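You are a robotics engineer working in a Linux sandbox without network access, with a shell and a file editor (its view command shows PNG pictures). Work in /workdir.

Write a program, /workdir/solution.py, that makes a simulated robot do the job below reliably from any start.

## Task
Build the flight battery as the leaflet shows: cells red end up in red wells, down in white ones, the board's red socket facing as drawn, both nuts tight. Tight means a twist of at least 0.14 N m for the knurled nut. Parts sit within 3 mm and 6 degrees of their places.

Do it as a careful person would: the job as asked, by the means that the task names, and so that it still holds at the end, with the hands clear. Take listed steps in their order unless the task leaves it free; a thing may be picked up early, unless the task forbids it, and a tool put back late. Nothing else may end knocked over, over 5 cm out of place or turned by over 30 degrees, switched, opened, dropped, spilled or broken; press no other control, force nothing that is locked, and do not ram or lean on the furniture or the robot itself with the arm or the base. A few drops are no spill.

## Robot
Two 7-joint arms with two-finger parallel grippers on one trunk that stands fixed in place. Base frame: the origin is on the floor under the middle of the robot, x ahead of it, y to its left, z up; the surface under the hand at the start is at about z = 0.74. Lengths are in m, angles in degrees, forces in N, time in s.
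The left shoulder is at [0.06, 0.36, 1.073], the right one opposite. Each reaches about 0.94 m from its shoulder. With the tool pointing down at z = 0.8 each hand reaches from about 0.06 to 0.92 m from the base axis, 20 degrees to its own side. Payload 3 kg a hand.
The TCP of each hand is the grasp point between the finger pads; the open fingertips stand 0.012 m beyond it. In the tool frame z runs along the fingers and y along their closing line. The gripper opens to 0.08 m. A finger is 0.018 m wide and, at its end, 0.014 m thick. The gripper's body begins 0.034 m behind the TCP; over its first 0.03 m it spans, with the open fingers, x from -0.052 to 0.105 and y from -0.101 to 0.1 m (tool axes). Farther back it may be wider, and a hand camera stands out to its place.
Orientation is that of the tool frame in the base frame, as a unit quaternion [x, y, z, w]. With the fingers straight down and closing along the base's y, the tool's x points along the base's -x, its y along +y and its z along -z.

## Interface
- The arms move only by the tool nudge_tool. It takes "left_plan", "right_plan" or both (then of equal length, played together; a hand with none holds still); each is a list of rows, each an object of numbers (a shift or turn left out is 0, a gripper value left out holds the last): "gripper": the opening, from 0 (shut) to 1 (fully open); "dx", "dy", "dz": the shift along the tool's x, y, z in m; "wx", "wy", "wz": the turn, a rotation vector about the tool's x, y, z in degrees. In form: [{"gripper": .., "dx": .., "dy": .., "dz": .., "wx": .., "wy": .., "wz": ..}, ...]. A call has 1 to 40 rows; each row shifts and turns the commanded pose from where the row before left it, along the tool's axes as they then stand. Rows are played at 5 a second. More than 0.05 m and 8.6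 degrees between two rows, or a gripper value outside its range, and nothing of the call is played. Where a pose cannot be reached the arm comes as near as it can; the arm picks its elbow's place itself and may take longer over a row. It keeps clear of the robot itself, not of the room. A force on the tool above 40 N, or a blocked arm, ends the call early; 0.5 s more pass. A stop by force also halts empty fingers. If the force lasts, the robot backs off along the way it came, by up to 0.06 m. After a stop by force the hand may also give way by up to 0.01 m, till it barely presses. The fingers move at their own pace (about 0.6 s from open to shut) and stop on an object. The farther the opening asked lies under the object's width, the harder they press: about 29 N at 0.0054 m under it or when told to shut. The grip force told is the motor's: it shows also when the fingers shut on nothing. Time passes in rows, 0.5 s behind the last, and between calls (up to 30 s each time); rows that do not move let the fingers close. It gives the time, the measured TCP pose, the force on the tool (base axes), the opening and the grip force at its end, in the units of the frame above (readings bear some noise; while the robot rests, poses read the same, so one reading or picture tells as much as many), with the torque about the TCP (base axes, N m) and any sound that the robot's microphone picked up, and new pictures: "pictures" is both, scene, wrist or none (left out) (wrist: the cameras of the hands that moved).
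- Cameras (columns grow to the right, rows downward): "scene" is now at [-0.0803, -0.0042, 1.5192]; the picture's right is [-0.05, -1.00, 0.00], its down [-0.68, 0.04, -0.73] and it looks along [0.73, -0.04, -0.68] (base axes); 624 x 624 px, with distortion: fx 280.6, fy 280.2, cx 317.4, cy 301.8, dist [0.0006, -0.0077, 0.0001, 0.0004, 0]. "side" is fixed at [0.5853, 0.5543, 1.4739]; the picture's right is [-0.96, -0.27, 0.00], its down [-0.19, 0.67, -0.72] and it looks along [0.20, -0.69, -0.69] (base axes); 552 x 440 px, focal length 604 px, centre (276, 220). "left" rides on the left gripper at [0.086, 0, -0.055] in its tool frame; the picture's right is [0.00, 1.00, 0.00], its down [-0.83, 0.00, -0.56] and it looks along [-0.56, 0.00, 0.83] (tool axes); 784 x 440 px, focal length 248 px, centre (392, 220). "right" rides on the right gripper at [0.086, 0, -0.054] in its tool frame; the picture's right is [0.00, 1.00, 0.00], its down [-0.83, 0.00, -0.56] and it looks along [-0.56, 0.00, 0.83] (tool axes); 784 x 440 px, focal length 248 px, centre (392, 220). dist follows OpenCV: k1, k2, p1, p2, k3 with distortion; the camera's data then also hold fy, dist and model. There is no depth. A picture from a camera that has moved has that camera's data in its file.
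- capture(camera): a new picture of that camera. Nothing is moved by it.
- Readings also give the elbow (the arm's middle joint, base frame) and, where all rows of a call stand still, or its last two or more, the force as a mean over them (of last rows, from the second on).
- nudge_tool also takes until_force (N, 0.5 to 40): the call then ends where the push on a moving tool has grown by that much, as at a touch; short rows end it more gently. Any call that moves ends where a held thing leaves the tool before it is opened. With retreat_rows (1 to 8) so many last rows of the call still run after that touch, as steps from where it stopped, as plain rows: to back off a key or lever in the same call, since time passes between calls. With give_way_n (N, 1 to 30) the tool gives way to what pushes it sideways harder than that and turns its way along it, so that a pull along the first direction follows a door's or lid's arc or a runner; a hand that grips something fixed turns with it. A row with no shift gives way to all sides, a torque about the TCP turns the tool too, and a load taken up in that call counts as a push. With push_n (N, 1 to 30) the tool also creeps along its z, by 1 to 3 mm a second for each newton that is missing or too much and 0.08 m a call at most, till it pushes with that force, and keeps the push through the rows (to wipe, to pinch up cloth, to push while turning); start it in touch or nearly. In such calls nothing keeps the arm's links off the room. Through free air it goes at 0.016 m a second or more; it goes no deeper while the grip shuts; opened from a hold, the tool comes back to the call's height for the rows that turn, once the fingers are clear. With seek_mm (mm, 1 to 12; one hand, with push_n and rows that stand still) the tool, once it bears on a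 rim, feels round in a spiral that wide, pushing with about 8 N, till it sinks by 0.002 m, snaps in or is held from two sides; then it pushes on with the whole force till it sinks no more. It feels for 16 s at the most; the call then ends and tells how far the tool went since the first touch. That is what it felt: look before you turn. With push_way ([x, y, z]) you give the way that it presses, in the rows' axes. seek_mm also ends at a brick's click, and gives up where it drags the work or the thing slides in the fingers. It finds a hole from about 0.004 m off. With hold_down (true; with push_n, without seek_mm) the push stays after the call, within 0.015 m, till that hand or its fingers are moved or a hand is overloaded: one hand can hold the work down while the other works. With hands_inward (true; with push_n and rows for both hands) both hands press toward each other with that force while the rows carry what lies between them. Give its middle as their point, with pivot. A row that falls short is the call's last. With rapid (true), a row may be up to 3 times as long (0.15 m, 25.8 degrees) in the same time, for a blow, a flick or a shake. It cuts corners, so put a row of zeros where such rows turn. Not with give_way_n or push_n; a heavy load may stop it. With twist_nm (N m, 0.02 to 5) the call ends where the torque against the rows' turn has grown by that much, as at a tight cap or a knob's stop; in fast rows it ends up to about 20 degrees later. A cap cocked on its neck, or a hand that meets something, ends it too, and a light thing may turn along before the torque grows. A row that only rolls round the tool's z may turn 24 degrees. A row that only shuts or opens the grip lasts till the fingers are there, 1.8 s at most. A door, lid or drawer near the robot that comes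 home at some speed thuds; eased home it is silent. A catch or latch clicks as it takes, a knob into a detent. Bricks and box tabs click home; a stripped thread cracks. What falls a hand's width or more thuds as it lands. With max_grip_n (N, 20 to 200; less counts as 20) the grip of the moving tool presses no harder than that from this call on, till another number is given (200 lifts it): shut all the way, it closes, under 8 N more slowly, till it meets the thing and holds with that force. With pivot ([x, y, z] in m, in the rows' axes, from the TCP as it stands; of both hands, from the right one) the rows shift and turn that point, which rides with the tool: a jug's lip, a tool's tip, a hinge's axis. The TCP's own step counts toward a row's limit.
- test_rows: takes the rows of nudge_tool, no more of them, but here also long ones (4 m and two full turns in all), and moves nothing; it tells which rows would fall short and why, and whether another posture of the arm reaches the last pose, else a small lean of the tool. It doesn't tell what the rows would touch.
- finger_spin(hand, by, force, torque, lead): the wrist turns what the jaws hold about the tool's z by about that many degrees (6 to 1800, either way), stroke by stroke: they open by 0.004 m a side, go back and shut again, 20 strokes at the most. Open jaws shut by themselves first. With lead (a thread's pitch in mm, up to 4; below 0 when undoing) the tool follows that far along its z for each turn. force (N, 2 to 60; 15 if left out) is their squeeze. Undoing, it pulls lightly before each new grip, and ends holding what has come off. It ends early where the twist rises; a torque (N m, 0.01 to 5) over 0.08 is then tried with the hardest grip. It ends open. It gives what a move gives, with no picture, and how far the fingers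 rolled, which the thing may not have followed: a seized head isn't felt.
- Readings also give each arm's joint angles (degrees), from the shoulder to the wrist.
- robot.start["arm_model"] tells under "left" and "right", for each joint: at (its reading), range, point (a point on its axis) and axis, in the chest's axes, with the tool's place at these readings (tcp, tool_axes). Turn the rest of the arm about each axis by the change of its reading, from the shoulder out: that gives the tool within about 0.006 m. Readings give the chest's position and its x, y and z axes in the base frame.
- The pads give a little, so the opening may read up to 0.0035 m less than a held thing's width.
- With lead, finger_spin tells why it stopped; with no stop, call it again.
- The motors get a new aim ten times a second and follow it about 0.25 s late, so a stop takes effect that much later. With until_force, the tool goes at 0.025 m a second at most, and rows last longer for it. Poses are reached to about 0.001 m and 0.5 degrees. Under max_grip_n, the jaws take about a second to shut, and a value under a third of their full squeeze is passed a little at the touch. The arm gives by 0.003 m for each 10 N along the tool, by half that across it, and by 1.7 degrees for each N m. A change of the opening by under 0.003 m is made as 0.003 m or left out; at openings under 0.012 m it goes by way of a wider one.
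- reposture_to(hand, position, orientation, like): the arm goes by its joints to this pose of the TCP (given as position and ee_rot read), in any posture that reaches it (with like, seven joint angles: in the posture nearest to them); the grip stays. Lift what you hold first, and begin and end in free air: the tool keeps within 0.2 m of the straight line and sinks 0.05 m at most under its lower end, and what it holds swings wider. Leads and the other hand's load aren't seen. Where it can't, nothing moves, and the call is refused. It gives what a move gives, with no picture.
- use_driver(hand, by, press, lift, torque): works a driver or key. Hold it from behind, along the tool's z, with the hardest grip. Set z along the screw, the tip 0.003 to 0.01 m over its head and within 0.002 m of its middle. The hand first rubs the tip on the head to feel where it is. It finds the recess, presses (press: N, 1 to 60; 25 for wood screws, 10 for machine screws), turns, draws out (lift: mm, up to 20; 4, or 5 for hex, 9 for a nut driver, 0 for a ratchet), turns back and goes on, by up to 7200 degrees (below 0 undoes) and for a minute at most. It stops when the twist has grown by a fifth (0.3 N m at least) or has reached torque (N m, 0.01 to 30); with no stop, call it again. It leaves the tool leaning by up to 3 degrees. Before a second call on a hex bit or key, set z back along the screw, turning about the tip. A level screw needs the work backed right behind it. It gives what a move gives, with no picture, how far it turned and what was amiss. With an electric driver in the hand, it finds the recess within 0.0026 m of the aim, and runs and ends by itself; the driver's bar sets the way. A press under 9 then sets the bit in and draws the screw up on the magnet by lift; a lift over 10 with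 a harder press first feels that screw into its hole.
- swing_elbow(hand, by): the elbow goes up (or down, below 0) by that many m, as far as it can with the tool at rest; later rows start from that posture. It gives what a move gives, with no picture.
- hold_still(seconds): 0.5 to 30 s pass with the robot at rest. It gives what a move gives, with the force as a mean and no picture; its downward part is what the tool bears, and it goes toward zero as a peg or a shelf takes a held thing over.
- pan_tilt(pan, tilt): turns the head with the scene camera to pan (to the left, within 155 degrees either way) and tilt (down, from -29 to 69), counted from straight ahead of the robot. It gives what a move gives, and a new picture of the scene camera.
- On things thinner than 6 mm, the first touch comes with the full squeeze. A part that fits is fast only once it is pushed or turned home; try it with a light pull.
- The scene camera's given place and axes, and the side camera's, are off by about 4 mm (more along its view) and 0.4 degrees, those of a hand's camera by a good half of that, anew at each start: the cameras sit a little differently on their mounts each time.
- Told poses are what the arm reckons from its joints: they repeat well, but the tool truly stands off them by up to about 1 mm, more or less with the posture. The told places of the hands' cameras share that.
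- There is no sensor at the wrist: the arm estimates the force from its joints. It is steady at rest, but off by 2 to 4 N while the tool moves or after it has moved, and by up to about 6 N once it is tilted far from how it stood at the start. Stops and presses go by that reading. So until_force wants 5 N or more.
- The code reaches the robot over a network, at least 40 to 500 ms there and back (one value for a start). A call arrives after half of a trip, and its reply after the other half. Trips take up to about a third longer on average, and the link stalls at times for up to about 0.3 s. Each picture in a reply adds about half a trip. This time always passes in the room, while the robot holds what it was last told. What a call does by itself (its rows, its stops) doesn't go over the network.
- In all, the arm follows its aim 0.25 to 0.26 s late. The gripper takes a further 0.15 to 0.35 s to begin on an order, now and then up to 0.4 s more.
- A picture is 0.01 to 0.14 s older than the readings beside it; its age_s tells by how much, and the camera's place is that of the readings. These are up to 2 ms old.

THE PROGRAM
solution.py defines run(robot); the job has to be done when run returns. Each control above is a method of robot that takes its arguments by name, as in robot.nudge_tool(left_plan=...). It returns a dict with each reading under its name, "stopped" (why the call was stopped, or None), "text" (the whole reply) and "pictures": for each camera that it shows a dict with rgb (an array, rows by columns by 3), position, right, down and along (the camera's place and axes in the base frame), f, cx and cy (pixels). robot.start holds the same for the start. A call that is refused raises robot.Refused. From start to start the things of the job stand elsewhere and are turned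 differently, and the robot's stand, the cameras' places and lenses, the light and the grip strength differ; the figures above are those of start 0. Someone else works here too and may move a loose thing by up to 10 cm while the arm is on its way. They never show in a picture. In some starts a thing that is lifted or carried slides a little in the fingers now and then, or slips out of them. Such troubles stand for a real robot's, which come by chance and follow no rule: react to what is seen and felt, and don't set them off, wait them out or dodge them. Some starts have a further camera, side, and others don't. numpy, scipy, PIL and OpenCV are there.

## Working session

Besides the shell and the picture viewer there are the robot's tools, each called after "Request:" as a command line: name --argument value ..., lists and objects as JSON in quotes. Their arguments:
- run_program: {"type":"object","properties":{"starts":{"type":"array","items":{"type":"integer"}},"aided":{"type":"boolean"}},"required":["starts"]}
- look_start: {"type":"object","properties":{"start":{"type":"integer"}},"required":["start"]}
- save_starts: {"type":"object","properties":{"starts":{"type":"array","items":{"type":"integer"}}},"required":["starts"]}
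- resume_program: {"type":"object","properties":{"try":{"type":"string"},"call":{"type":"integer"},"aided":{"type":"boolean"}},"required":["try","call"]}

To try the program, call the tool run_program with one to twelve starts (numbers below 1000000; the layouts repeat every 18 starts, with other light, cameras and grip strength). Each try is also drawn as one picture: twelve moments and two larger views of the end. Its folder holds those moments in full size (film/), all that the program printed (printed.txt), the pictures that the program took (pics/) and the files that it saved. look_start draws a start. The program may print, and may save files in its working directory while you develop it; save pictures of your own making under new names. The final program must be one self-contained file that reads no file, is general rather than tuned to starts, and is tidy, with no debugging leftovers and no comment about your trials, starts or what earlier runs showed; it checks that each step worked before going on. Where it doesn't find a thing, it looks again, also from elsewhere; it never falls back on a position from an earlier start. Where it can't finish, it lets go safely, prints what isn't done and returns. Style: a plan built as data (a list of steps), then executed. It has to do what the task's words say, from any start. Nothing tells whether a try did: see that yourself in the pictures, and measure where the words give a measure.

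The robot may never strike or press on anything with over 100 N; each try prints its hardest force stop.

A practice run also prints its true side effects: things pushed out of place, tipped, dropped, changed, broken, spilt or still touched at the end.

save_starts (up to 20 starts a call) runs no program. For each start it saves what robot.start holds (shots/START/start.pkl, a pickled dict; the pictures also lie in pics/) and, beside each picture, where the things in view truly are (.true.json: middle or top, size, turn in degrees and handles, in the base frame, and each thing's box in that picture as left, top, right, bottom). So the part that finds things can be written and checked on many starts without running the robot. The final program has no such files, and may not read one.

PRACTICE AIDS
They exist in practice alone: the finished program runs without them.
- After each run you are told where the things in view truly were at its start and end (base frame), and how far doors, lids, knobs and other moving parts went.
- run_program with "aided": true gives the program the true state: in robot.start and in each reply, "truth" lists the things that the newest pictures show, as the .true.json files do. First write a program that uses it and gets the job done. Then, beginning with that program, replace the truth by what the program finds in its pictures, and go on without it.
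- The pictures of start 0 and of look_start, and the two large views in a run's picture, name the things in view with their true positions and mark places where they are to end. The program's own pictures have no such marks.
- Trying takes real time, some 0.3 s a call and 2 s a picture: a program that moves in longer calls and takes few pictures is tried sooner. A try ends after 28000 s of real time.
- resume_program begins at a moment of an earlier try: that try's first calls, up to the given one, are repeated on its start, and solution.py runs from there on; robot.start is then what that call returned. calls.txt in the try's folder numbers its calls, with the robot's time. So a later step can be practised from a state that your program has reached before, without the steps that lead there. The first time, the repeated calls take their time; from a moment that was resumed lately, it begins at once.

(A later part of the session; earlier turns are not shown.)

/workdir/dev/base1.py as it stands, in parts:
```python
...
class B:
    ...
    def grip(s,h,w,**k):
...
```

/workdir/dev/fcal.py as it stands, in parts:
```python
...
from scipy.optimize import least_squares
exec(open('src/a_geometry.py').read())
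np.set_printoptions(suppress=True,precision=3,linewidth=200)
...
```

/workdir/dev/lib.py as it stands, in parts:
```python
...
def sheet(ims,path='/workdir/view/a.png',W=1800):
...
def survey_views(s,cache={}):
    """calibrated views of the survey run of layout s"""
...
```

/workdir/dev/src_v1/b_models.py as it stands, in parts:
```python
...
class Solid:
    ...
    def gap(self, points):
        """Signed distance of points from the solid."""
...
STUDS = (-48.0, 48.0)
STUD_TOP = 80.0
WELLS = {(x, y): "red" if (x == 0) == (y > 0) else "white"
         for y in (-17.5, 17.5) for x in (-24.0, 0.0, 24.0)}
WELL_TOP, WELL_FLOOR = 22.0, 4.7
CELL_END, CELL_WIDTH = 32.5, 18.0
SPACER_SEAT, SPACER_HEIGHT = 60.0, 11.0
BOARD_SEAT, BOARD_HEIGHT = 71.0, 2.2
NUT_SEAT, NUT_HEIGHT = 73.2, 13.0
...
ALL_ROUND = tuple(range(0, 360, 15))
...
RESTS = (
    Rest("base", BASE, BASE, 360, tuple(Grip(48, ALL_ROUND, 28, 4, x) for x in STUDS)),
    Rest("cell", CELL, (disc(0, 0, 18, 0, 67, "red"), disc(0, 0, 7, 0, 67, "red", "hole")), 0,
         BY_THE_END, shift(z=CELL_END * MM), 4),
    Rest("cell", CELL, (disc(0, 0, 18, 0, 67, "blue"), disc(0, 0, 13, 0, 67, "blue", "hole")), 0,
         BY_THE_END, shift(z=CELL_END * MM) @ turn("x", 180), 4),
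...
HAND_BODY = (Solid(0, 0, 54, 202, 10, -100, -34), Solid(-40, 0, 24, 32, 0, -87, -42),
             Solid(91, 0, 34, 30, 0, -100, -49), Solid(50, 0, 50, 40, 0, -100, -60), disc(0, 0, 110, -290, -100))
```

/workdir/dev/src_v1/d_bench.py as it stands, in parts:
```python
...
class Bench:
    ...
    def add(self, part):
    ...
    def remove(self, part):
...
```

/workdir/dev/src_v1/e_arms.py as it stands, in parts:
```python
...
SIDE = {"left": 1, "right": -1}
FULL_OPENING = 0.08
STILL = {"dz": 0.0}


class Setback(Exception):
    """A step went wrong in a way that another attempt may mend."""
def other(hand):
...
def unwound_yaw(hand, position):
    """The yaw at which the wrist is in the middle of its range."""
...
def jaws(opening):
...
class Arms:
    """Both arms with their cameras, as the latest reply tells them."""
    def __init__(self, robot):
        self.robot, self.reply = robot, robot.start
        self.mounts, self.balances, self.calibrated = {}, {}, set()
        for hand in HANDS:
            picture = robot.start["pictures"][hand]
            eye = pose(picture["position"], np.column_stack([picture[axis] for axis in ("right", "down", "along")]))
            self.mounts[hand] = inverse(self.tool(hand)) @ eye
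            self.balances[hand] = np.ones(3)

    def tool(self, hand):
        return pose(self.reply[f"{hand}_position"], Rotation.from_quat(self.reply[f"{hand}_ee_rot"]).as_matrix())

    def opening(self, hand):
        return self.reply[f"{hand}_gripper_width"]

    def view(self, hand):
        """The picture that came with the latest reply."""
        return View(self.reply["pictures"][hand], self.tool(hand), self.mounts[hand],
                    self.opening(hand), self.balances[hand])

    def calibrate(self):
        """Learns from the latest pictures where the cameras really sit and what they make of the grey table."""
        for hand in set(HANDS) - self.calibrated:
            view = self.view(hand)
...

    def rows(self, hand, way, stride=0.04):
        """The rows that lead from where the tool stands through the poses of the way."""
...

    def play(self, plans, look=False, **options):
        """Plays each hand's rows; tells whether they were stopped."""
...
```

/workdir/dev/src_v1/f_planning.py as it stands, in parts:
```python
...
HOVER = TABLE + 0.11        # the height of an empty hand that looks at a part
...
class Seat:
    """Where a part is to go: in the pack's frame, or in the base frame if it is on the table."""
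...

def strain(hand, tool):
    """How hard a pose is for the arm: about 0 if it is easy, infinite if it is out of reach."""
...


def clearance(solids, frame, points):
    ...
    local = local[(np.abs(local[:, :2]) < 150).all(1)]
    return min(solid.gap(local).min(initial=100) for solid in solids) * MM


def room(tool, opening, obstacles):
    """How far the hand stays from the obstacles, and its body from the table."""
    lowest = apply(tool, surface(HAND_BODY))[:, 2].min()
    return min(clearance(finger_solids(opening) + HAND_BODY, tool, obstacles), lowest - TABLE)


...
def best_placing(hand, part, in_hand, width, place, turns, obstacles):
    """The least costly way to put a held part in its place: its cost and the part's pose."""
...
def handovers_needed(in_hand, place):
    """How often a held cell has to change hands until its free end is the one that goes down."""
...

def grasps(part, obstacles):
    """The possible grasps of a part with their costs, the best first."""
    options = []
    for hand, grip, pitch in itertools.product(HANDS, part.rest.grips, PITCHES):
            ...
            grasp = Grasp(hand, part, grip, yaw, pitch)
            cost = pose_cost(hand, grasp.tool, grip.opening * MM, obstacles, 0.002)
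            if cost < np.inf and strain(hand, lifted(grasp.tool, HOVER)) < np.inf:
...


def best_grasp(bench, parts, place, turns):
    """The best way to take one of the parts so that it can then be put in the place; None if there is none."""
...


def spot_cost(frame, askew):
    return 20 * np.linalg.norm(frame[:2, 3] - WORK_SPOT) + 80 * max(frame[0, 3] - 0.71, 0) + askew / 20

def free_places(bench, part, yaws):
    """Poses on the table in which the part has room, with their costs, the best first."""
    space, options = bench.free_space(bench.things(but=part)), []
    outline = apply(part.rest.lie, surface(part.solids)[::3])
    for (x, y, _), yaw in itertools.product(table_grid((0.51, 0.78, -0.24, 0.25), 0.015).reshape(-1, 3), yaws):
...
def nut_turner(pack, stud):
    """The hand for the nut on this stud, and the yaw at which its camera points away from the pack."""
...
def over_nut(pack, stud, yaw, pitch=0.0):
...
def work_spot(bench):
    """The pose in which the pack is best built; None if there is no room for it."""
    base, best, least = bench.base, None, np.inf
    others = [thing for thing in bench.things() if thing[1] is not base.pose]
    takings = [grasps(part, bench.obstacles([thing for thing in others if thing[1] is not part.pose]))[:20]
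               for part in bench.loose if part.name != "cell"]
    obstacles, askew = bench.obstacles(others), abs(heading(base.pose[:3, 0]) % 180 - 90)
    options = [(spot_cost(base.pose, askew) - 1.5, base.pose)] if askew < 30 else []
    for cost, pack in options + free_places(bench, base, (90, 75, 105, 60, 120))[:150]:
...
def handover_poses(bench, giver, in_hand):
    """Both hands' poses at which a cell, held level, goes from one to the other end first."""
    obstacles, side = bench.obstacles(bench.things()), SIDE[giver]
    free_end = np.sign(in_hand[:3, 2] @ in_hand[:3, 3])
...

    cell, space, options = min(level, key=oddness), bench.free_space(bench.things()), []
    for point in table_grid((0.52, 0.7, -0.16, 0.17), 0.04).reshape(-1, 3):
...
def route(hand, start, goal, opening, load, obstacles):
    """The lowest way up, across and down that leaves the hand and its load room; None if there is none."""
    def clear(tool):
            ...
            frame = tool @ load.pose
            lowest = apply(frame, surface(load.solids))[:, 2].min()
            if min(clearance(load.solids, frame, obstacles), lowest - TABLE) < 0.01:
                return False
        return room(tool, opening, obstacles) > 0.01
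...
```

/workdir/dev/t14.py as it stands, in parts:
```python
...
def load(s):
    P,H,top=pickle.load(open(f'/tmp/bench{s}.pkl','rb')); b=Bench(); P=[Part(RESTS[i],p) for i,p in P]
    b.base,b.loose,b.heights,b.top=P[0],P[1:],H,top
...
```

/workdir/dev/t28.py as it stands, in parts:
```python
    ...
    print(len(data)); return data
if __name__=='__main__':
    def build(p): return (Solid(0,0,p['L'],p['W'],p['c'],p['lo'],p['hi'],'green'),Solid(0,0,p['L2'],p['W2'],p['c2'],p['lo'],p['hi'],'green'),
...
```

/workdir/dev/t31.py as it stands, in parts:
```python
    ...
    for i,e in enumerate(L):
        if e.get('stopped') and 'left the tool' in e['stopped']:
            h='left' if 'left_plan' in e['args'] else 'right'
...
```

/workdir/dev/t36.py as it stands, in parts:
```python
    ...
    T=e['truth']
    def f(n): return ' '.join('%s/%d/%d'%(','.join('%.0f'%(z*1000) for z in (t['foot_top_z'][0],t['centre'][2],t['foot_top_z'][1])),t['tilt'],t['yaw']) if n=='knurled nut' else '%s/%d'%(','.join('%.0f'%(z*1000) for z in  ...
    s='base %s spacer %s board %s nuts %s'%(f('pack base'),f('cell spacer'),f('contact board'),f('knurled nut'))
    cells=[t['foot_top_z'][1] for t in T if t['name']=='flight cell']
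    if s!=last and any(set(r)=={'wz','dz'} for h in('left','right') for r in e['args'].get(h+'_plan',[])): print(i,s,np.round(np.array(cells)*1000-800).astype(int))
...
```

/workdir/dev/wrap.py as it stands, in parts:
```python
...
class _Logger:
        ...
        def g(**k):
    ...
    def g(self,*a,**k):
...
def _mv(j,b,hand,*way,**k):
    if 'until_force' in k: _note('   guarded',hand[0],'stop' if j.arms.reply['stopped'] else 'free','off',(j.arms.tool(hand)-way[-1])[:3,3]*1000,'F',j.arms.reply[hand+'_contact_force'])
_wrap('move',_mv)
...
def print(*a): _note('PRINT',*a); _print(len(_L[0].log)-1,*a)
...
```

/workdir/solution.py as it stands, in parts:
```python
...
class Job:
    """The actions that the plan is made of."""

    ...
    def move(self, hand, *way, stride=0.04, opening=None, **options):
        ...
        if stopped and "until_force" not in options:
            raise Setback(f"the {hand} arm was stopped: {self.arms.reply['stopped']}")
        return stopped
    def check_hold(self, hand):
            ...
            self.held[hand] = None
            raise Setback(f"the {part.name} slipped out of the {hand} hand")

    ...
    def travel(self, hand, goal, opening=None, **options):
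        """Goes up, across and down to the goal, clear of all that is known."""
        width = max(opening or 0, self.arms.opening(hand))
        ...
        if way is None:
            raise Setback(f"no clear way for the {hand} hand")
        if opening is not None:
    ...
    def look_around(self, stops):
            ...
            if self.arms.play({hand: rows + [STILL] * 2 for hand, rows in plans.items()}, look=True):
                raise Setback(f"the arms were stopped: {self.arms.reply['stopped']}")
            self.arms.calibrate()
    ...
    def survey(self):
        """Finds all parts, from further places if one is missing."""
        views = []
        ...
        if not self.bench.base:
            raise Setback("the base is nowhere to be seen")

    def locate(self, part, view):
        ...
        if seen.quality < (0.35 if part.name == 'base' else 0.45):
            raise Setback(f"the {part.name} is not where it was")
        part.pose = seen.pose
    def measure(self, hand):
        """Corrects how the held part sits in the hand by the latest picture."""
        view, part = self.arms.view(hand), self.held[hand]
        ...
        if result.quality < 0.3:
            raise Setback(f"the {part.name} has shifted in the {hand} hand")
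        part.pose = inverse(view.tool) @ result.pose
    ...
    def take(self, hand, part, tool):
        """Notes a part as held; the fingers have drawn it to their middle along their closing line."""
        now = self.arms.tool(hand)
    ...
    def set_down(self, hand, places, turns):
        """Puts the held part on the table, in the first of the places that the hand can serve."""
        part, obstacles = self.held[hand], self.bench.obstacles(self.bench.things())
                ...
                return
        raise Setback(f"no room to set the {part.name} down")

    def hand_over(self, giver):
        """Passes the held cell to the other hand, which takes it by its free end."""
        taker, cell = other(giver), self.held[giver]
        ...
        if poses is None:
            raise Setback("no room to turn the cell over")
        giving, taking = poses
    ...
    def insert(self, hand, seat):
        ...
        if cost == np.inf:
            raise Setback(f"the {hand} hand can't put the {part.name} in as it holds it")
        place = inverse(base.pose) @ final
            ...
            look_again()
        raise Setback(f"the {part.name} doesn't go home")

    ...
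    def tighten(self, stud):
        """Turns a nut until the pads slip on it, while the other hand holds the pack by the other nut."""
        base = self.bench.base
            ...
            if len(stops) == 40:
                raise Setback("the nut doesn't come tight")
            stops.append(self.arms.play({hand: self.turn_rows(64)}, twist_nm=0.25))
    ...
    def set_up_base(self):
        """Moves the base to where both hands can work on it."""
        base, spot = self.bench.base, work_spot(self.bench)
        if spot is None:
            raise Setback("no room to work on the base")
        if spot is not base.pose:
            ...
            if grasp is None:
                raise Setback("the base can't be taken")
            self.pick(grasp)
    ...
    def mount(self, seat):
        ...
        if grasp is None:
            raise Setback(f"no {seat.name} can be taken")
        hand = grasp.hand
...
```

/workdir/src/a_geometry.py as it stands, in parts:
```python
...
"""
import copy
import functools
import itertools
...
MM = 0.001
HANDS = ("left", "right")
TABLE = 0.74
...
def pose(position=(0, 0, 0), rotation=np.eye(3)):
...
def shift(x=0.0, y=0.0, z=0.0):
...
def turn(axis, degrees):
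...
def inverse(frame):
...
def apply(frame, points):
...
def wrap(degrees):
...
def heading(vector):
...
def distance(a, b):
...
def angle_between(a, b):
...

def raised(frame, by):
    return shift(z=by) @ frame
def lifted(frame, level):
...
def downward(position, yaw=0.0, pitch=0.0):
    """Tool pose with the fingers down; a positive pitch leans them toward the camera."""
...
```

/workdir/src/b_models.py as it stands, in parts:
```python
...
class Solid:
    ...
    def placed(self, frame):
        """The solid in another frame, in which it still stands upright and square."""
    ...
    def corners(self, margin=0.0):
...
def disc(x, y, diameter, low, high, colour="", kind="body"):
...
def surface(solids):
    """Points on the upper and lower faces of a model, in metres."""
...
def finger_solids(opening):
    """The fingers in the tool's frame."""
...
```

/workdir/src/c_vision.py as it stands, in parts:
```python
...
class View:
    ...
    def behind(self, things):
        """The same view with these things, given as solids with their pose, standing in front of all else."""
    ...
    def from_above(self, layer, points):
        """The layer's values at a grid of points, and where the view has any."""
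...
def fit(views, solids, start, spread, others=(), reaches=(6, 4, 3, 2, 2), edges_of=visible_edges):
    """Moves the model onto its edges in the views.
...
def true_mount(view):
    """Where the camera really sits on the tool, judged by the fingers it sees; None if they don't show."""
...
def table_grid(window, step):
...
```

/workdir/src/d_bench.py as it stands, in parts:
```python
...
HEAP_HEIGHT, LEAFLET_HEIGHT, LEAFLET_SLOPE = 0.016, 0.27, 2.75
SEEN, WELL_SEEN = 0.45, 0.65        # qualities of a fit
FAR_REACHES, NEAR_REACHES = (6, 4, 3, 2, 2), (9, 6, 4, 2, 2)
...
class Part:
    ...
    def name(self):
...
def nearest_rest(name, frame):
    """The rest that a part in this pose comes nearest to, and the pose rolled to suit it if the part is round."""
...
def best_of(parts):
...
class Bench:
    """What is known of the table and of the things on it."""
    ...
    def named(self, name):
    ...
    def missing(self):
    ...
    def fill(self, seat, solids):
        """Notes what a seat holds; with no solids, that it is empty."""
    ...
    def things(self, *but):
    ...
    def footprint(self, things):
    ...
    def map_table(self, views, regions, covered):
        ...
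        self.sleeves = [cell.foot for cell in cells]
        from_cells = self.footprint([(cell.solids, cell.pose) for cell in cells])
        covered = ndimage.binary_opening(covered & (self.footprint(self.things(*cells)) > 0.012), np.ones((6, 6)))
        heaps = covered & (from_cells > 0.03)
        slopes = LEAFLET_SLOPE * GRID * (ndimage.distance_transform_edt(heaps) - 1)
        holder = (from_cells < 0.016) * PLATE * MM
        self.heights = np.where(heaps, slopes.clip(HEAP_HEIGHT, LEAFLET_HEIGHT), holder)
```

```bash
cd /workdir; python3 - <<'E'
def sub(path,a,b,n=1):
    s=open(path).read(); assert s.count(a)==n,(path,a,s.count(a)); open(path,'w').write(s.replace(a,b))
d='src/d_bench.py'
sub(d,'''        from_cells = self.footprint([(cell.solids, cell.pose) for cell in cells])
''','''        group = tuple(disc(*cell.pose[:2, 3] / MM, CELL_WIDTH, 0, 0) for cell in cells)
        from_cells = self.footprint([(group, pose())] if cells else [])
''')
sub(d,'''        holder = (from_cells < 0.016) * PLATE * MM
        self.heights = np.where(heaps, slopes.clip(HEAP_HEIGHT, LEAFLET_HEIGHT), holder)
''','''        self.heights = np.where(heaps, slopes.clip(HEAP_HEIGHT, LEAFLET_HEIGHT), (from_cells < 0.013) * PLATE * MM)
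''')
e='src/e_arms.py'
sub(e,'''        self.mounts, self.balances, self.calibrated = {}, {}, set()
''','''        self.mounts, self.balances, self.calibrated = {}, {}, set()
''')
sub(e,'''            self.balances[hand] = np.ones(3)
''','')
sub(e,'''                    self.opening(hand), self.balances[hand])
''','''                    self.opening(hand), self.balances.get(hand, np.ones(3)))
''')
s=open(e).read()
a=s.index('        for hand in set(HANDS) - self.calibrated'); b=s.index('    def rows(')
s=s[:a]+'''        for hand in HANDS:
            view = self.view(hand)
            if hand not in self.balances:
                colours, known = view.from_above(view.rgb, table_grid((0.58, 0.82, -0.3, 0.2), 0.01))
                grey = np.median(colours[known > 0], axis=0)
                self.balances[hand] = grey.mean() / grey
            if hand not in self.calibrated and (mount := true_mount(view)) is not None:
                self.mounts[hand] = mount
                self.calibrated.add(hand)

    def unwind(self, hand):
        """Brings a shoulder that has twisted itself back to a plain posture, with the tool where it is."""
        joints = self.reply[f"{hand}_joint angles"]
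        if abs(joints[2]) > 35 or joints[1] < -10:
            with contextlib.suppress(self.robot.Refused):
                self.reply = self.robot.reposture_to(hand=hand, position=self.reply[f"{hand}_position"],
                                                     orientation=self.reply[f"{hand}_ee_rot"], like=PLAIN_POSTURE)

'''+s[b:]
s=s.replace('''STILL = {"dz": 0.0}
''','''STILL = {"dz": 0.0}
PLAIN_POSTURE = [0, 12, 0, 105, 0, 62, 0]
''')
open(e,'w').write(s)
sub('src/a_geometry.py','import copy\n','import contextlib\nimport copy\n')

f='src/f_planning.py'
s=open(f).read()
a=s.index('def raised('); b=s.index('def strain(')
s=s[:a]+s[b:]
open(f,'w').write(s)
sub(f,'''    lowest = apply(tool, surface(HAND_BODY))[:, 2].min()
    return min(clearance(finger_solids(opening) + HAND_BODY, tool, obstacles), lowest - TABLE)
''','''    fingers = finger_solids(round(opening, 3))
    if lowest(fingers, tool) < TABLE + MM:
        return -np.inf
    return min(clearance(fingers + HAND_BODY, tool, obstacles), lowest(HAND_BODY, tool) - TABLE)
''')
sub(f,'''def room(tool''','''def lowest(solids, frame):
    return min(apply(frame, solid.corners() * MM)[:, 2].min() for solid in solids)


def room(tool''')
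sub(f,'''def grasps(part, obstacles):
    """The possible grasps of a part with their costs, the best first."""
''','''def grasps(part, obstacles, least=0.002):
    """The grasps of a part that leave the hand so much room, with their costs, the best first."""
''')
sub(f,"grip.opening * MM, obstacles, 0.002)","grip.opening * MM, obstacles, least)")
s=open(f).read()
a=s.index('def best_grasp('); b=s.index('def spot_cost(')
s=s[:a]+'''def best_grasp(bench, parts, place, turns, shunned):
    """The best way to take one of the parts for this place, unlike the shunned tool poses; None if there is none.

    If no grasp will do for the place, any is given by which the part can be taken elsewhere.
    """
    best, least = None, np.inf
    for margin in (0.002, -0.003):
        for part in parts:
            obstacles = bench.obstacles(part)
            for cost, grasp in grasps(part, obstacles, margin):
                if cost >= least:
                    break
                cost += 15 * sum(distance(tool, grasp.tool) < 0.02 and angle_between(tool, grasp.tool) < 25
                                 for tool in shunned)
                changes = handovers_needed(grasp.in_hand, place) if part.name == "cell" else 0
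                cost += 50 * changes or min(best_placing(grasp.hand, part, grasp.in_hand, grasp.grip.width * MM,
                                                         place, turns, obstacles)[0], 200)
                if cost < least:
                    best, least = grasp, cost
        if best:
            return best
    return None


'''+s[b:]
open(f,'w').write(s)
sub(f,"space, options = bench.free_space(bench.things(but=part)), []","space, options = bench.free_space(part), []")
sub(f,"apply(part.rest.lie, surface(part.solids)[::3])","apply(part.rest.lie, surface(part.solids[:2])[::3])")
sub(f,'''    base, best, least = bench.base, None, np.inf
    others = [thing for thing in bench.things() if thing[1] is not base.pose]
    takings = [grasps(part, bench.obstacles([thing for thing in others if thing[1] is not part.pose]))[:20]
               for part in bench.loose if part.name != "cell"]
    obstacles, askew = bench.obstacles(others), abs(heading(base.pose[:3, 0]) % 180 - 90)
''','''    base, best, least = bench.pack, None, np.inf
    takings = [grasps(part, bench.obstacles(base, part))[:20]
               for part in bench.parts if part.name not in ("base", "cell")]
    obstacles, askew = bench.obstacles(base), abs(heading(base.pose[:3, 0]) % 180 - 90)
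''')
sub(f,"obstacles, side = bench.obstacles(bench.things()), SIDE[giver]","obstacles, side = bench.obstacles(), SIDE[giver]")
sub(f,"bench.free_space(bench.things()), []","bench.free_space(), []")
sub(f,'''            lowest = apply(frame, surface(load.solids))[:, 2].min()
            if min(clearance(load.solids, frame, obstacles), lowest - TABLE) < 0.01:
''','''            if min(clearance(load.solids, frame, obstacles), lowest(load.solids, frame) - TABLE) < 0.01:
''')
sub(f,"    return min(solid.gap(local).min(initial=100) for solid in solids) * MM","    return min(solid.gap(local).min(initial=100) for solid in solids if solid.filled) * MM")
E
cat > src/g_job.py <<'E'


# --------------------------------------------------------------------- job

SURVEYS = (((0.53, 0.20, 1.08, -10), (0.70, 0.18, 1.08, -5), (0.58, 0.32, 1.07, 0)),
           ((0.50, 0.14, 1.05, 5), (0.62, 0.15, 1.06, 10), (0.72, 0.30, 1.07, 5)))
PARKING = (0.64, 0.46, 1.07)
TOUCH = 7.0         # newtons
AIMS = ((0, 0), (0, 0), (1.1, 0), (-1.1, 0), (0, 1.1), (0, -1.1), (2.2, 0), (-2.2, 0))     # millimetres
THREAD_PITCH = 0.0007
RUN_DOWN = 1890     # degrees; that leaves a nut half a turn above the board
TIGHT_GRIP = 30     # newtons; the pads slip on a nut at about 0.01 N m for each newton


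def roll_rows(degrees, lead=THREAD_PITCH):
    count = int(np.ceil(abs(degrees) / 23))
    return [{"wz": degrees / count, "dz": lead * degrees / count / 360}] * count


class Job:
    """The actions that the plan is made of."""

    def __init__(self, robot):
        self.arms, self.bench = Arms(robot), Bench()
        self.held = dict.fromkeys(HANDS)
        self.tried = []     # the grasps of the present step
        self.wound = {}     # how far each nut has been run down

    # ---- moving

    def move(self, hand, *way, stride=0.04, opening=None, **options):
        """Goes through the poses of the way; with until_force, tells whether a touch ended it."""
        rows = self.arms.rows(hand, way, min(stride, 0.016) if self.held[hand] else stride)
        if opening is not None:
            rows[0] |= jaws(opening)
        stopped = self.arms.play({hand: rows}, **options)
        self.check_hold(hand)
        if stopped and "until_force" not in options:
            raise Setback(f"the {hand} arm was stopped: {self.arms.reply['stopped']}")
        tool = self.arms.tool(hand)
        if not stopped and (distance(tool, way[-1]) > 0.005 or angle_between(tool, way[-1]) > 4):
            raise Setback(f"the {hand} arm fell short")
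        return stopped

    def feel(self, hand, goal, what):
        """Goes gently to a goal where nothing should be in the way."""
        start = self.arms.tool(hand)
        if self.move(hand, goal, stride=0.005, until_force=TOUCH + 2):
            self.move(hand, start, stride=0.01)
            raise Setback(f"the fingers met something on their way to the {what}")

    def check_hold(self, hand):
        part = self.held[hand]
        if part and "left the tool" in (self.arms.reply["stopped"] or ""):
            self.arms.play({hand: [STILL] * 5})
        if part and self.arms.opening(hand) < min(grip.width for grip in part.rest.grips) * MM / 2:
            self.held[hand] = None
            raise Setback(f"the {part.name} slipped out of the {hand} hand")

    def set_jaws(self, hand, opening):
        self.arms.play({hand: [jaws(opening)]})

    def shut_on(self, hand, width, what, **options):
        """Shuts the jaws, and opens them again if there is nothing of that width between them."""
        opening = self.arms.opening(hand)
        self.arms.play({hand: [jaws(0)]}, **options)
        if abs(self.arms.opening(hand) - width * MM) > 0.003:
            self.set_jaws(hand, min(opening, FULL_OPENING))
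            raise Setback(f"the fingers missed the {what}")

    def travel(self, hand, goal, opening=None, **options):
        """Goes up, across and down to the goal, clear of all that is known."""
        width = max(opening or 0, self.arms.opening(hand))
        way = route(hand, self.arms.tool(hand), goal, width, self.held[hand], self.bench.obstacles())
        if way is None:
            raise Setback(f"no clear way for the {hand} hand")
        if opening is not None:
            self.move(hand, way.pop(0))
        self.move(hand, *way, opening=opening, **options)

    def rise(self, hand, **options):
        tool = self.arms.tool(hand)
        self.move(hand, lifted(tool, max(HOVER, tool[2, 3] + 0.035)), stride=0.015, **options)

    def park(self, hand):
        goal = downward(np.multiply(PARKING, (1, SIDE[hand], 1)))
        if distance(self.arms.tool(hand), goal) > 0.02:
            self.travel(hand, goal)
        self.arms.unwind(hand)

    # ---- looking

    def view(self, hand):
        view, part = self.arms.view(hand), self.held[hand]
        return view.behind([(part.solids, view.tool @ part.pose)]) if part else view

    def look_around(self, stops):
        views = []
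        for x, y, z, pitch in stops:
            goals = {hand: downward((x, y * SIDE[hand], z), 0, pitch) for hand in HANDS}
            plans = {hand: self.arms.rows(hand, [lifted(self.arms.tool(hand), z), goals[hand]]) for hand in HANDS}
            for rows in plans.values():
                rows[-1] |= jaws(FULL_OPENING)
            if self.arms.play({hand: rows + [STILL] * 2 for hand, rows in plans.items()}, look=True):
                raise Setback(f"the arms were stopped: {self.arms.reply['stopped']}")
            self.arms.calibrate()
            views += [self.arms.view(hand) for hand in HANDS]
        return views

    def survey(self):
        """Finds all parts, from further places if one is missing."""
        views = []
        for stops in SURVEYS:
            views += self.look_around(stops)
            self.bench.read(views)
            if not self.bench.missing():
                break
        self.stand_clear()
        if not self.bench.named("base"):
            raise Setback("the base is nowhere to be seen")
        self.bench.mapped = self.bench.mapped or not self.bench.missing()

    def locate(self, part, hand):
        """Corrects the pose of a resting part by the hand's latest picture."""
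        seen, was = self.bench.look_for(part, self.view(hand)), part.pose
        if seen.quality < SEEN:
            raise Setback(f"the {part.name} is not where it was")
        same_rest = seen.rest is part.rest
        part.rest, part.pose, part.askew = seen.rest, seen.pose, seen.askew
        if distance(was, part.pose) > 0.015 or not same_rest:
            raise Setback(f"the {part.name} has moved")

    def measure(self, hand):
        """Corrects how the held part sits in the hand by the latest picture."""
        view, part = self.arms.view(hand), self.held[hand]

        def fitted(slide, spread):
            axes = np.abs(part.pose[:3, :3].T)
            return fit([view], part.solids, view.tool @ shift(z=slide * MM) @ part.pose,
                       (*axes @ spread[:3], *axes @ spread[3:]), self.bench.things(), NEAR_REACHES)

        result = fitted(0, (1, 0.3, 0.4, 0.4, 0.7, 1.5))
        if result.quality < 0.8:
            slid = best_of(fitted(slide, (3, 0.5, 3, 1.5, 4, 2)) for slide in (0, 4, 8, 12, -4))
            result = slid if slid.quality > result.quality + 0.08 else result
        if result.quality < 0.4:
            raise Setback(f"the {part.name} has shifted in the {hand} hand")
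        part.pose = inverse(view.tool) @ result.pose

    # ---- handling

    def pick(self, grasp):
        hand, part = grasp.hand, grasp.part
        self.tried.append(grasp.tool)
        self.park(other(hand))
        self.travel(hand, lifted(grasp.tool, max(HOVER, grasp.tool[2, 3] + 0.05)), grasp.grip.opening * MM, look=True)
        self.locate(part, hand)
        self.move(hand, lifted(grasp.tool, self.arms.tool(hand)[2, 3]))
        self.feel(hand, grasp.tool, part.name)
        self.shut_on(hand, grasp.grip.width, part.name)
        self.bench.parts.remove(part)
        self.take(hand, part, grasp.tool)

    def take(self, hand, part, tool):
        """Notes a part as held; the fingers have drawn it to their middle along their closing line."""
        now = self.arms.tool(hand)
        part.pose = shift(y=-apply(inverse(now), tool[:3, 3])[1]) @ inverse(now) @ part.pose
        self.held[hand], part.askew = part, False

    def release(self, hand):
        """Lets go; gives the part, with its pose in the base frame."""
        part, self.held[hand] = self.held[hand], None
        part.pose = self.arms.tool(hand) @ part.pose
        self.set_jaws(hand, min(self.arms.opening(hand) + 0.0045, FULL_OPENING))
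        return part

    def set_down(self, hand, places, turns):
        """Puts the held part on the table, in the first of the places that the hand can serve."""
        part, obstacles = self.held[hand], self.bench.obstacles()
        for place in places:
            cost, final = best_placing(hand, part, part.pose, self.arms.opening(hand), place, turns, obstacles)
            if cost < np.inf:
                goal = final @ inverse(part.pose)
                self.travel(hand, raised(goal, 0.025))
                self.move(hand, raised(goal, -0.006), stride=0.004, until_force=TOUCH)
                self.bench.parts.append(self.release(hand))
                self.rise(hand)
                return
        raise Setback(f"no room to set the {part.name} down")

    def put_aside(self, hand):
        """Puts the held part down wherever there is room, the way up that is easiest for the hand."""
        part = self.held[hand]
        if part is not self.bench.pack:
            part.rest, _ = nearest_rest(part.name, turn("y", 180) @ part.pose)
        places = [place for _, place in free_places(self.bench, part, (90,))]
        self.set_down(hand, places[:60], ALL_ROUND[::2] if part.name in ("cell", "nut") else (0, 180))

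    def hand_over(self, giver):
        """Passes the held cell to the other hand, which takes it by its free end."""
        taker, cell = other(giver), self.held[giver]
        poses = handover_poses(self.bench, giver, cell.pose)
        if poses is None:
            raise Setback("no room to turn the cell over")
        giving, taking = poses
        self.travel(giver, giving, look=True)
        self.measure(giver)
        frame = self.arms.tool(giver) @ cell.pose
        free_end = np.sign(cell.pose[:3, 2] @ cell.pose[:3, 3])
        taking[:3, 3] = apply(frame, (0, 0, free_end * (CELL_END - 7) * MM))
        self.travel(taker, taking @ shift(z=-0.07), 0.04)
        self.check_hold(giver)
        self.feel(taker, taking, "cell")
        self.shut_on(taker, CELL_WIDTH, "cell")
        self.held[giver], cell.pose = None, frame
        self.take(taker, cell, taking)
        self.set_jaws(giver, 0.04)
        self.move(giver, self.arms.tool(giver) @ shift(z=-0.07), stride=0.02)
        self.park(giver)
        return taker

    def insert(self, hand, seat):
        """Lowers the held part onto its seat, aiming by the hand's camera; gives its pose in the pack."""
        part, pack = self.held[hand], self.bench.pack
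        cost, final = best_placing(hand, part, part.pose, self.arms.opening(hand), pack.pose @ seat.place,
                                   seat.turns, self.bench.obstacles())
        if cost == np.inf:
            raise Setback(f"the {hand} hand can't put the {part.name} in as it holds it")
        place = inverse(pack.pose) @ final

        def above(height, aim=(0, 0)):
            tool = raised(pack.pose @ place @ inverse(part.pose), height * MM)
            return pose(turn("z", heading(tool[:3, 1]) - 90)[:3, :2] @ aim * MM) @ tool

        def look_again():
            self.measure(hand)
            self.locate(pack, hand)

        over_studs = STUD_TOP + 14 - lowest(part.solids, place) / MM
        self.travel(hand, above(over_studs), look=True)
        look_again()
        self.move(hand, above(over_studs))
        for aim in AIMS:
            self.move(hand, above(seat.entry + 6), stride=0.005, until_force=TOUCH + 2, look=True)
            look_again()
            self.move(hand, above(seat.entry + 3, aim), above(-3, aim), stride=0.003, until_force=TOUCH, look=True)
            if self.arms.tool(hand)[2, 3] < above(max(1.5, seat.entry / 4))[2, 3]:
                return place
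        raise Setback(f"the {part.name} doesn't go home")

    def seated(self, hand, seat):
        """Whether the hand's latest picture shows the seat's part in its place; notes it either way."""
        bench, (rest, _) = self.bench, nearest_rest(seat.name, seat.place)
        self.locate(bench.pack, hand)
        bench.fill(seat, ())
        sunk = self.wound.get(seat, 0) / 360 * THREAD_PITCH
        expected = bench.pack.pose @ raised(seat.place, -sunk)
        result = fit([self.view(hand)], rest.solids, expected, (1, 1, 0.7, 1, 1, 1), bench.things(*bench.named(seat.name)))
        if result.quality < SEEN or result.count < 12 or distance(result.pose, expected) > 0.003:
            return False
        bench.parts = [part for part in bench.parts if part is bench.pack or distance(part.pose, expected) > 0.01]
        solids = (disc(0, 0, NUT_WIDTH, NUT_SEAT - THREAD_START, NUT_HEIGHT),) if seat.name == "nut" else rest.solids
        bench.fill(seat, tuple(solid.placed(seat.place) for solid in solids))
        return True

    def inspect(self, seat):
        """Looks whether a part has come to sit on the seat."""
        pack = self.bench.pack.pose
        spot = apply(pack, (*seat.place[:2, 3], (STUD_TOP + 45) * MM))
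        outward = pack[:3, 1] * np.sign(seat.place[1, 3]) if seat.name == "cell" else (-1, 0)
        hand = "left" if spot[1] > 0 else "right"
        self.park(other(hand))
        self.travel(hand, downward(spot, wrap(heading(outward)) / 2 * (seat.name == "cell")), 0.06, look=True)
        return self.seated(hand, seat)

    # ---- the steps

    def set_up_base(self):
        """Moves the base to where both hands can work on it."""
        base, spot = self.bench.pack, work_spot(self.bench)
        if spot is None:
            raise Setback("no room to work on the base")
        if spot is not base.pose:
            grasp = best_grasp(self.bench, [base], spot, (0, 180), self.tried)
            if grasp is None:
                raise Setback("the base can't be taken")
            self.pick(grasp)
            self.set_down(grasp.hand, [spot], (0, 180))
            self.move(grasp.hand, raised(self.arms.tool(grasp.hand), 0.02), look=True)
            self.locate(base, grasp.hand)

    def mount(self, seat):
        """Fetches a part, first of all one that has fallen onto the pack, and puts it on its seat."""
        if self.tried and self.inspect(seat):
            return
        self.wound[seat] = 0
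        parts = self.bench.named(seat.name)
        parts = [part for part in parts if self.bench.on_pack(part.pose)] or parts
        grasp = best_grasp(self.bench, parts, self.bench.pack.pose @ seat.place, seat.turns, self.tried)
        if grasp is None:
            raise Setback(f"no {seat.name} can be taken")
        hand = grasp.hand
        self.pick(grasp)
        while seat.name == "cell" and handovers_needed(self.held[hand].pose, seat.place):
            hand = self.hand_over(hand)
        self.insert(hand, seat)
        self.release(hand)
        self.rise(hand, look=True)
        if not self.seated(hand, seat):
            raise Setback(f"the {seat.name} is not in its place")

    def screw_on(self, seat):
        """Puts a nut on its stud and turns it down in long strokes, while it still runs freely."""
        self.mount(seat)
        pack, stud = self.bench.pack, seat.place[0, 3] / MM
        hand, _ = nut_turner(pack.pose, stud)

        def start(height=0.0):
            yaw = unwound_yaw(hand, apply(pack.pose, seat.place[:3, 3])) + 135
            return raised(over_nut(pack.pose, stud, yaw), height)

        self.park(other(hand))
        self.travel(hand, start(0.035), 0.03, look=True)
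        self.locate(pack, hand)
        self.move(hand, start(0.035))
        self.feel(hand, start(0.002), "nut")
        while self.wound[seat] < RUN_DOWN:
            self.move(hand, start(0.002), start())
            self.shut_on(hand, NUT_WIDTH, "nut")
            self.arms.play({hand: roll_rows(270) + [STILL, jaws(0.03)] + roll_rows(-270, 0)}, look=True)
            self.wound[seat] += 270
            self.locate(pack, hand)
        self.rise(hand, look=True)
        if not self.seated(hand, seat):
            raise Setback("the nut has not gone down its stud")

    def tighten(self, stud):
        """Turns a nut until the pads slip on it, while the other hand holds the pack by the other nut."""
        pack = self.bench.pack
        turner, _ = nut_turner(pack.pose, stud)
        self.park(turner)
        for hand, x, pitch, twist in ((other(turner), -stud, -45, 180), (turner, stud, 0, 32)):
            def goal(height=0.0):
                return raised(over_nut(pack.pose, x, nut_turner(pack.pose, stud)[1] + twist, pitch), height)

            self.travel(hand, goal(0.035), 0.034, look=True)
            self.locate(pack, hand)
            self.move(hand, goal(0.035))
            self.feel(hand, goal(), "nut")
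            self.shut_on(hand, NUT_WIDTH, "nut", max_grip_n=TIGHT_GRIP)
        start = self.arms.tool(turner)

        def stroke(**options):
            stopped = self.arms.play({turner: roll_rows(64)}, **options)
            self.set_jaws(turner, 0.028)
            self.move(turner, start)
            self.shut_on(turner, NUT_WIDTH, "nut")
            return stopped

        for _ in range(12):
            stroke()
        resisted = []
        while sum(resisted[-5:]) < 3:
            if len(resisted) == 30:
                raise Setback("the nut doesn't come tight")
            resisted.append(stroke(twist_nm=0.25))
        stroke()
        for hand in (turner, other(turner)):
            self.set_jaws(hand, 0.034)
            self.rise(hand)
            self.park(hand)

    def stand_clear(self):
        for hand in HANDS:
            self.park(hand)

    def let_go(self):
        """Frees both hands, setting down what they carry, and takes them out of the way."""
        for hand in sorted(HANDS, key=lambda hand: self.held[hand] is not None):
            if self.held[hand]:
                self.put_aside(hand)
            elif self.arms.tool(hand)[2, 3] < 1.0:
                self.set_jaws(hand, min(self.arms.opening(hand) + 0.006, FULL_OPENING))
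                tool = self.arms.tool(hand)
                self.move(hand, tool @ shift(z=-0.05) if tool[2, 2] > -0.3 else raised(tool, 0.035), stride=0.015)
            self.park(hand)
E
cat > src/h_plan.py <<'E'


# -------------------------------------------------------------------- plan

@dataclass(frozen=True)
class Step:
    name: str
    action: object
    arguments: tuple = ()


def cell_step(x, y):
    way_up = "up" if WELLS[x, y] == "red" else "down"
    place = shift(x * MM, y * MM, (WELL_FLOOR + CELL_END) * MM) @ turn("x", 0 if way_up == "up" else 180)
    return Step(f"cell red end {way_up} in the well at ({x:g}, {y:g})", Job.mount,
                (Seat("cell", place, entry=WELL_TOP - WELL_FLOOR),))


def nut_step(number, stud):
    seat = Seat("nut", shift(stud * MM, 0, THREAD_START * MM), (0, 90, 180, 270), STUD_TOP - THREAD_START)
    return Step(f"screw nut {number} on", Job.screw_on, (seat,))


PLAN = [
    Step("find the parts", Job.survey),
    Step("set up the base", Job.set_up_base),
    *(cell_step(*well) for colour in ("red", "white") for well in WELLS if WELLS[well] == colour),
    Step("spacer", Job.mount, (Seat("spacer", shift(z=SPACER_SEAT * MM), (0, 180), STUD_TOP - SPACER_SEAT),)),
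    Step("board", Job.mount, (Seat("board", shift(z=BOARD_SEAT * MM), (0,), STUD_TOP - BOARD_SEAT),)),
    *(nut_step(number, stud) for number, stud in enumerate(STUDS, 1)),
    *(Step(f"tighten nut {number}", Job.tighten, (stud,)) for number, stud in enumerate(STUDS, 1)),
    Step("hands clear", Job.stand_clear),
]
ATTEMPTS = 8


def carry_out(job, step):
    """Does a step; after a setback it frees the hands, looks at the table anew and tries again."""
    job.tried = []
    for attempt in range(ATTEMPTS):
        try:
            if attempt:
                job.let_go()
                job.survey()
            step.action(job, *step.arguments)
            return True
        except (Setback, job.arms.robot.Refused) as trouble:
            print(f"{step.name}: {trouble}")
    return False


def run(robot):
    job = Job(robot)
    for number, step in enumerate(PLAN):
        if not carry_out(job, step):
            with contextlib.suppress(Setback, robot.Refused):
                job.let_go()
            print("Not done:", "; ".join(step.name for step in PLAN[number:]))
            return
    print("The flight battery is built.")
E
cd dev; cat > t13.py <<'E'
from lib import *
import time
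NAME={'base':'pack base','spacer':'cell spacer','board':'contact board','nut':'knurled nut','cell':'flight cell'}
def rebalance(V):
    P=table_grid((0.58,0.82,-0.3,0.2),0.01)
    for v in V:
        c,k=v.from_above(v.rgb,P); g=np.median(c[k>0],0); v.rgb=v.rgb*(g.mean()/g).astype(np.float32)
def picture(b,k=2):
    im=np.dstack([(np.sqrt(b.heights/0.27)*255),b.top*90,(b.footprint(b.things())==0)*255]).astype(np.uint8)
    return cv2.resize(im[::-1,::-1],None,fx=k,fy=k,interpolation=cv2.INTER_NEAREST)
if __name__=='__main__':
  ims=[]
  for s in range(18):
    a,V,T=survey_views(s); rebalance(V); t=time.time(); b=Bench(); b.read(V); b.mapped=True
    print(s,'%.1fs'%(time.time()-t),b.missing(),' '.join('%s%d %.2f'%(p.name[:2],RESTS.index(p.rest),p.quality)+(' [%.0f]'%(1000*min(np.linalg.norm(p.pose[:2,3]-t['centre'][:2]) for t in T if t['name']==NAME[p.name])) if T else '') for p in b.parts))
    ims.append(picture(b)); pickle.dump(([(RESTS.index(p.rest),p.pose) for p in b.parts],b.heights,b.top,b.sleeves),open(f'/tmp/bench{s}.pkl','wb'))
  sheet(ims,W=1860)
E
python3 t13.py
```

```text
0 4.5s [] ba0 0.91 ce1 0.78 ce1 0.76 ce2 0.75 ce1 0.75 ce1 0.74 ce2 0.72 sp4 0.83 bo5 0.92 nu6 1.00 nu6 1.00
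1 4.4s [] ba0 0.92 [1] ce1 0.91 [3] ce1 0.79 [2] ce2 0.78 [2] ce2 0.77 [1] ce1 0.74 [0] ce1 0.70 [1] sp4 0.93 [1] bo5 0.83 [1] nu6 1.00 [1] nu6 1.00 [1]
2 4.0s [] ba0 0.88 [1] ce1 0.80 [0] ce1 0.77 [1] ce1 0.74 [1] ce1 0.73 [2] ce2 0.69 [2] ce2 0.69 [4] sp4 0.85 [1] bo5 0.91 [1] nu6 1.00 [2] nu6 0.98 [0]
3 4.2s [] ba0 0.84 [1] ce1 0.90 [4] ce1 0.79 [2] ce1 0.76 [2] ce2 0.73 [1] ce1 0.72 [2] ce2 0.61 [1] sp4 0.85 [1] bo5 0.79 [1] nu6 1.00 [0] nu6 1.00 [1]
4 4.1s [] ba0 0.94 [0] ce1 0.78 [1] ce1 0.78 [0] ce2 0.75 [1] ce2 0.73 [1] ce1 0.73 [1] ce1 0.72 [1] sp4 0.90 [1] bo5 0.87 [1] nu6 1.00 [1] nu6 1.00 [1]
5 4.1s [] ba0 0.90 [1] ce1 0.80 [1] ce1 0.76 [1] ce1 0.75 [1] ce2 0.73 [0] ce1 0.68 [0] ce2 0.64 [2] sp4 0.97 [0] bo5 0.90 [1] nu6 1.00 [2] nu6 1.00 [2]
6 4.2s [] ba0 0.92 ce1 0.75 ce1 0.71 ce2 0.70 ce1 0.68 ce1 0.68 ce2 0.66 sp4 0.82 bo5 0.83 nu6 1.00 nu6 1.00
7 4.0s [] ba0 0.92 ce2 0.77 ce1 0.74 ce2 0.73 ce1 0.72 ce1 0.72 ce1 0.70 sp4 0.86 bo5 0.91 nu6 1.00 nu6 1.00
8 4.1s [] ba0 0.91 ce1 0.77 ce2 0.76 ce1 0.70 ce2 0.69 ce1 0.65 ce1 0.63 sp4 0.91 bo5 0.78 nu6 1.00 nu6 1.00
9 4.4s [] ba0 0.96 ce2 0.81 ce1 0.79 ce2 0.77 ce1 0.76 ce1 0.75 ce1 0.74 sp4 0.77 bo5 0.88 nu6 1.00 nu6 1.00
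10 4.1s [] ba0 0.75 [2] ce1 0.79 [1] ce1 0.74 [1] ce1 0.71 [1] ce1 0.70 [2] ce2 0.66 [1] ce2 0.52 [3] sp4 0.74 [2] bo5 0.87 [1] nu6 1.00 [1] nu6 1.00 [1]
11 4.1s [] ba0 0.92 ce1 0.75 ce1 0.70 ce2 0.66 ce1 0.64 ce1 0.60 ce2 0.50 sp4 0.79 bo5 0.90 nu6 1.00 nu6 1.00
12 4.4s [] ba0 0.98 [2] ce1 0.79 [2] ce1 0.78 [2] ce2 0.75 [2] ce2 0.74 [1] ce1 0.72 [2] ce1 0.71 [2] sp4 0.87 [2] bo5 0.86 [3] nu6 1.00 [1] nu6 1.00 [1]
13 4.2s [] ba0 0.95 ce1 0.76 ce2 0.72 ce1 0.71 ce2 0.70 ce1 0.68 ce1 0.65 sp4 0.92 bo5 0.96 nu6 1.00 nu6 1.00
14 4.1s [] ba0 0.91 ce2 0.79 ce1 0.78 ce1 0.72 ce1 0.72 ce1 0.69 ce2 0.67 sp4 0.73 bo5 0.80 nu6 1.00 nu6 1.00
15 3.9s [] ba0 0.90 ce1 0.79 ce2 0.66 ce1 0.64 ce1 0.63 ce1 0.58 ce2 0.53 sp4 0.92 bo5 0.92 nu6 1.00 nu6 1.00
16 4.0s [] ba0 0.95 [1] ce1 0.78 [1] ce1 0.76 [1] ce2 0.71 [1] ce1 0.71 [1] ce1 0.66 [0] ce2 0.64 [1] sp4 0.76 [0] bo5 0.91 [0] nu6 1.00 [0] nu6 1.00 [1]
17 4.2s [] ba0 0.97 [2] ce1 0.87 [2] ce1 0.81 [2] ce1 0.78 [2] ce2 0.78 [2] ce1 0.70 [3] ce2 0.68 [4] sp4 0.96 [2] bo5 0.93 [2] nu6 1.00 [2] nu6 0.98 [2]
```

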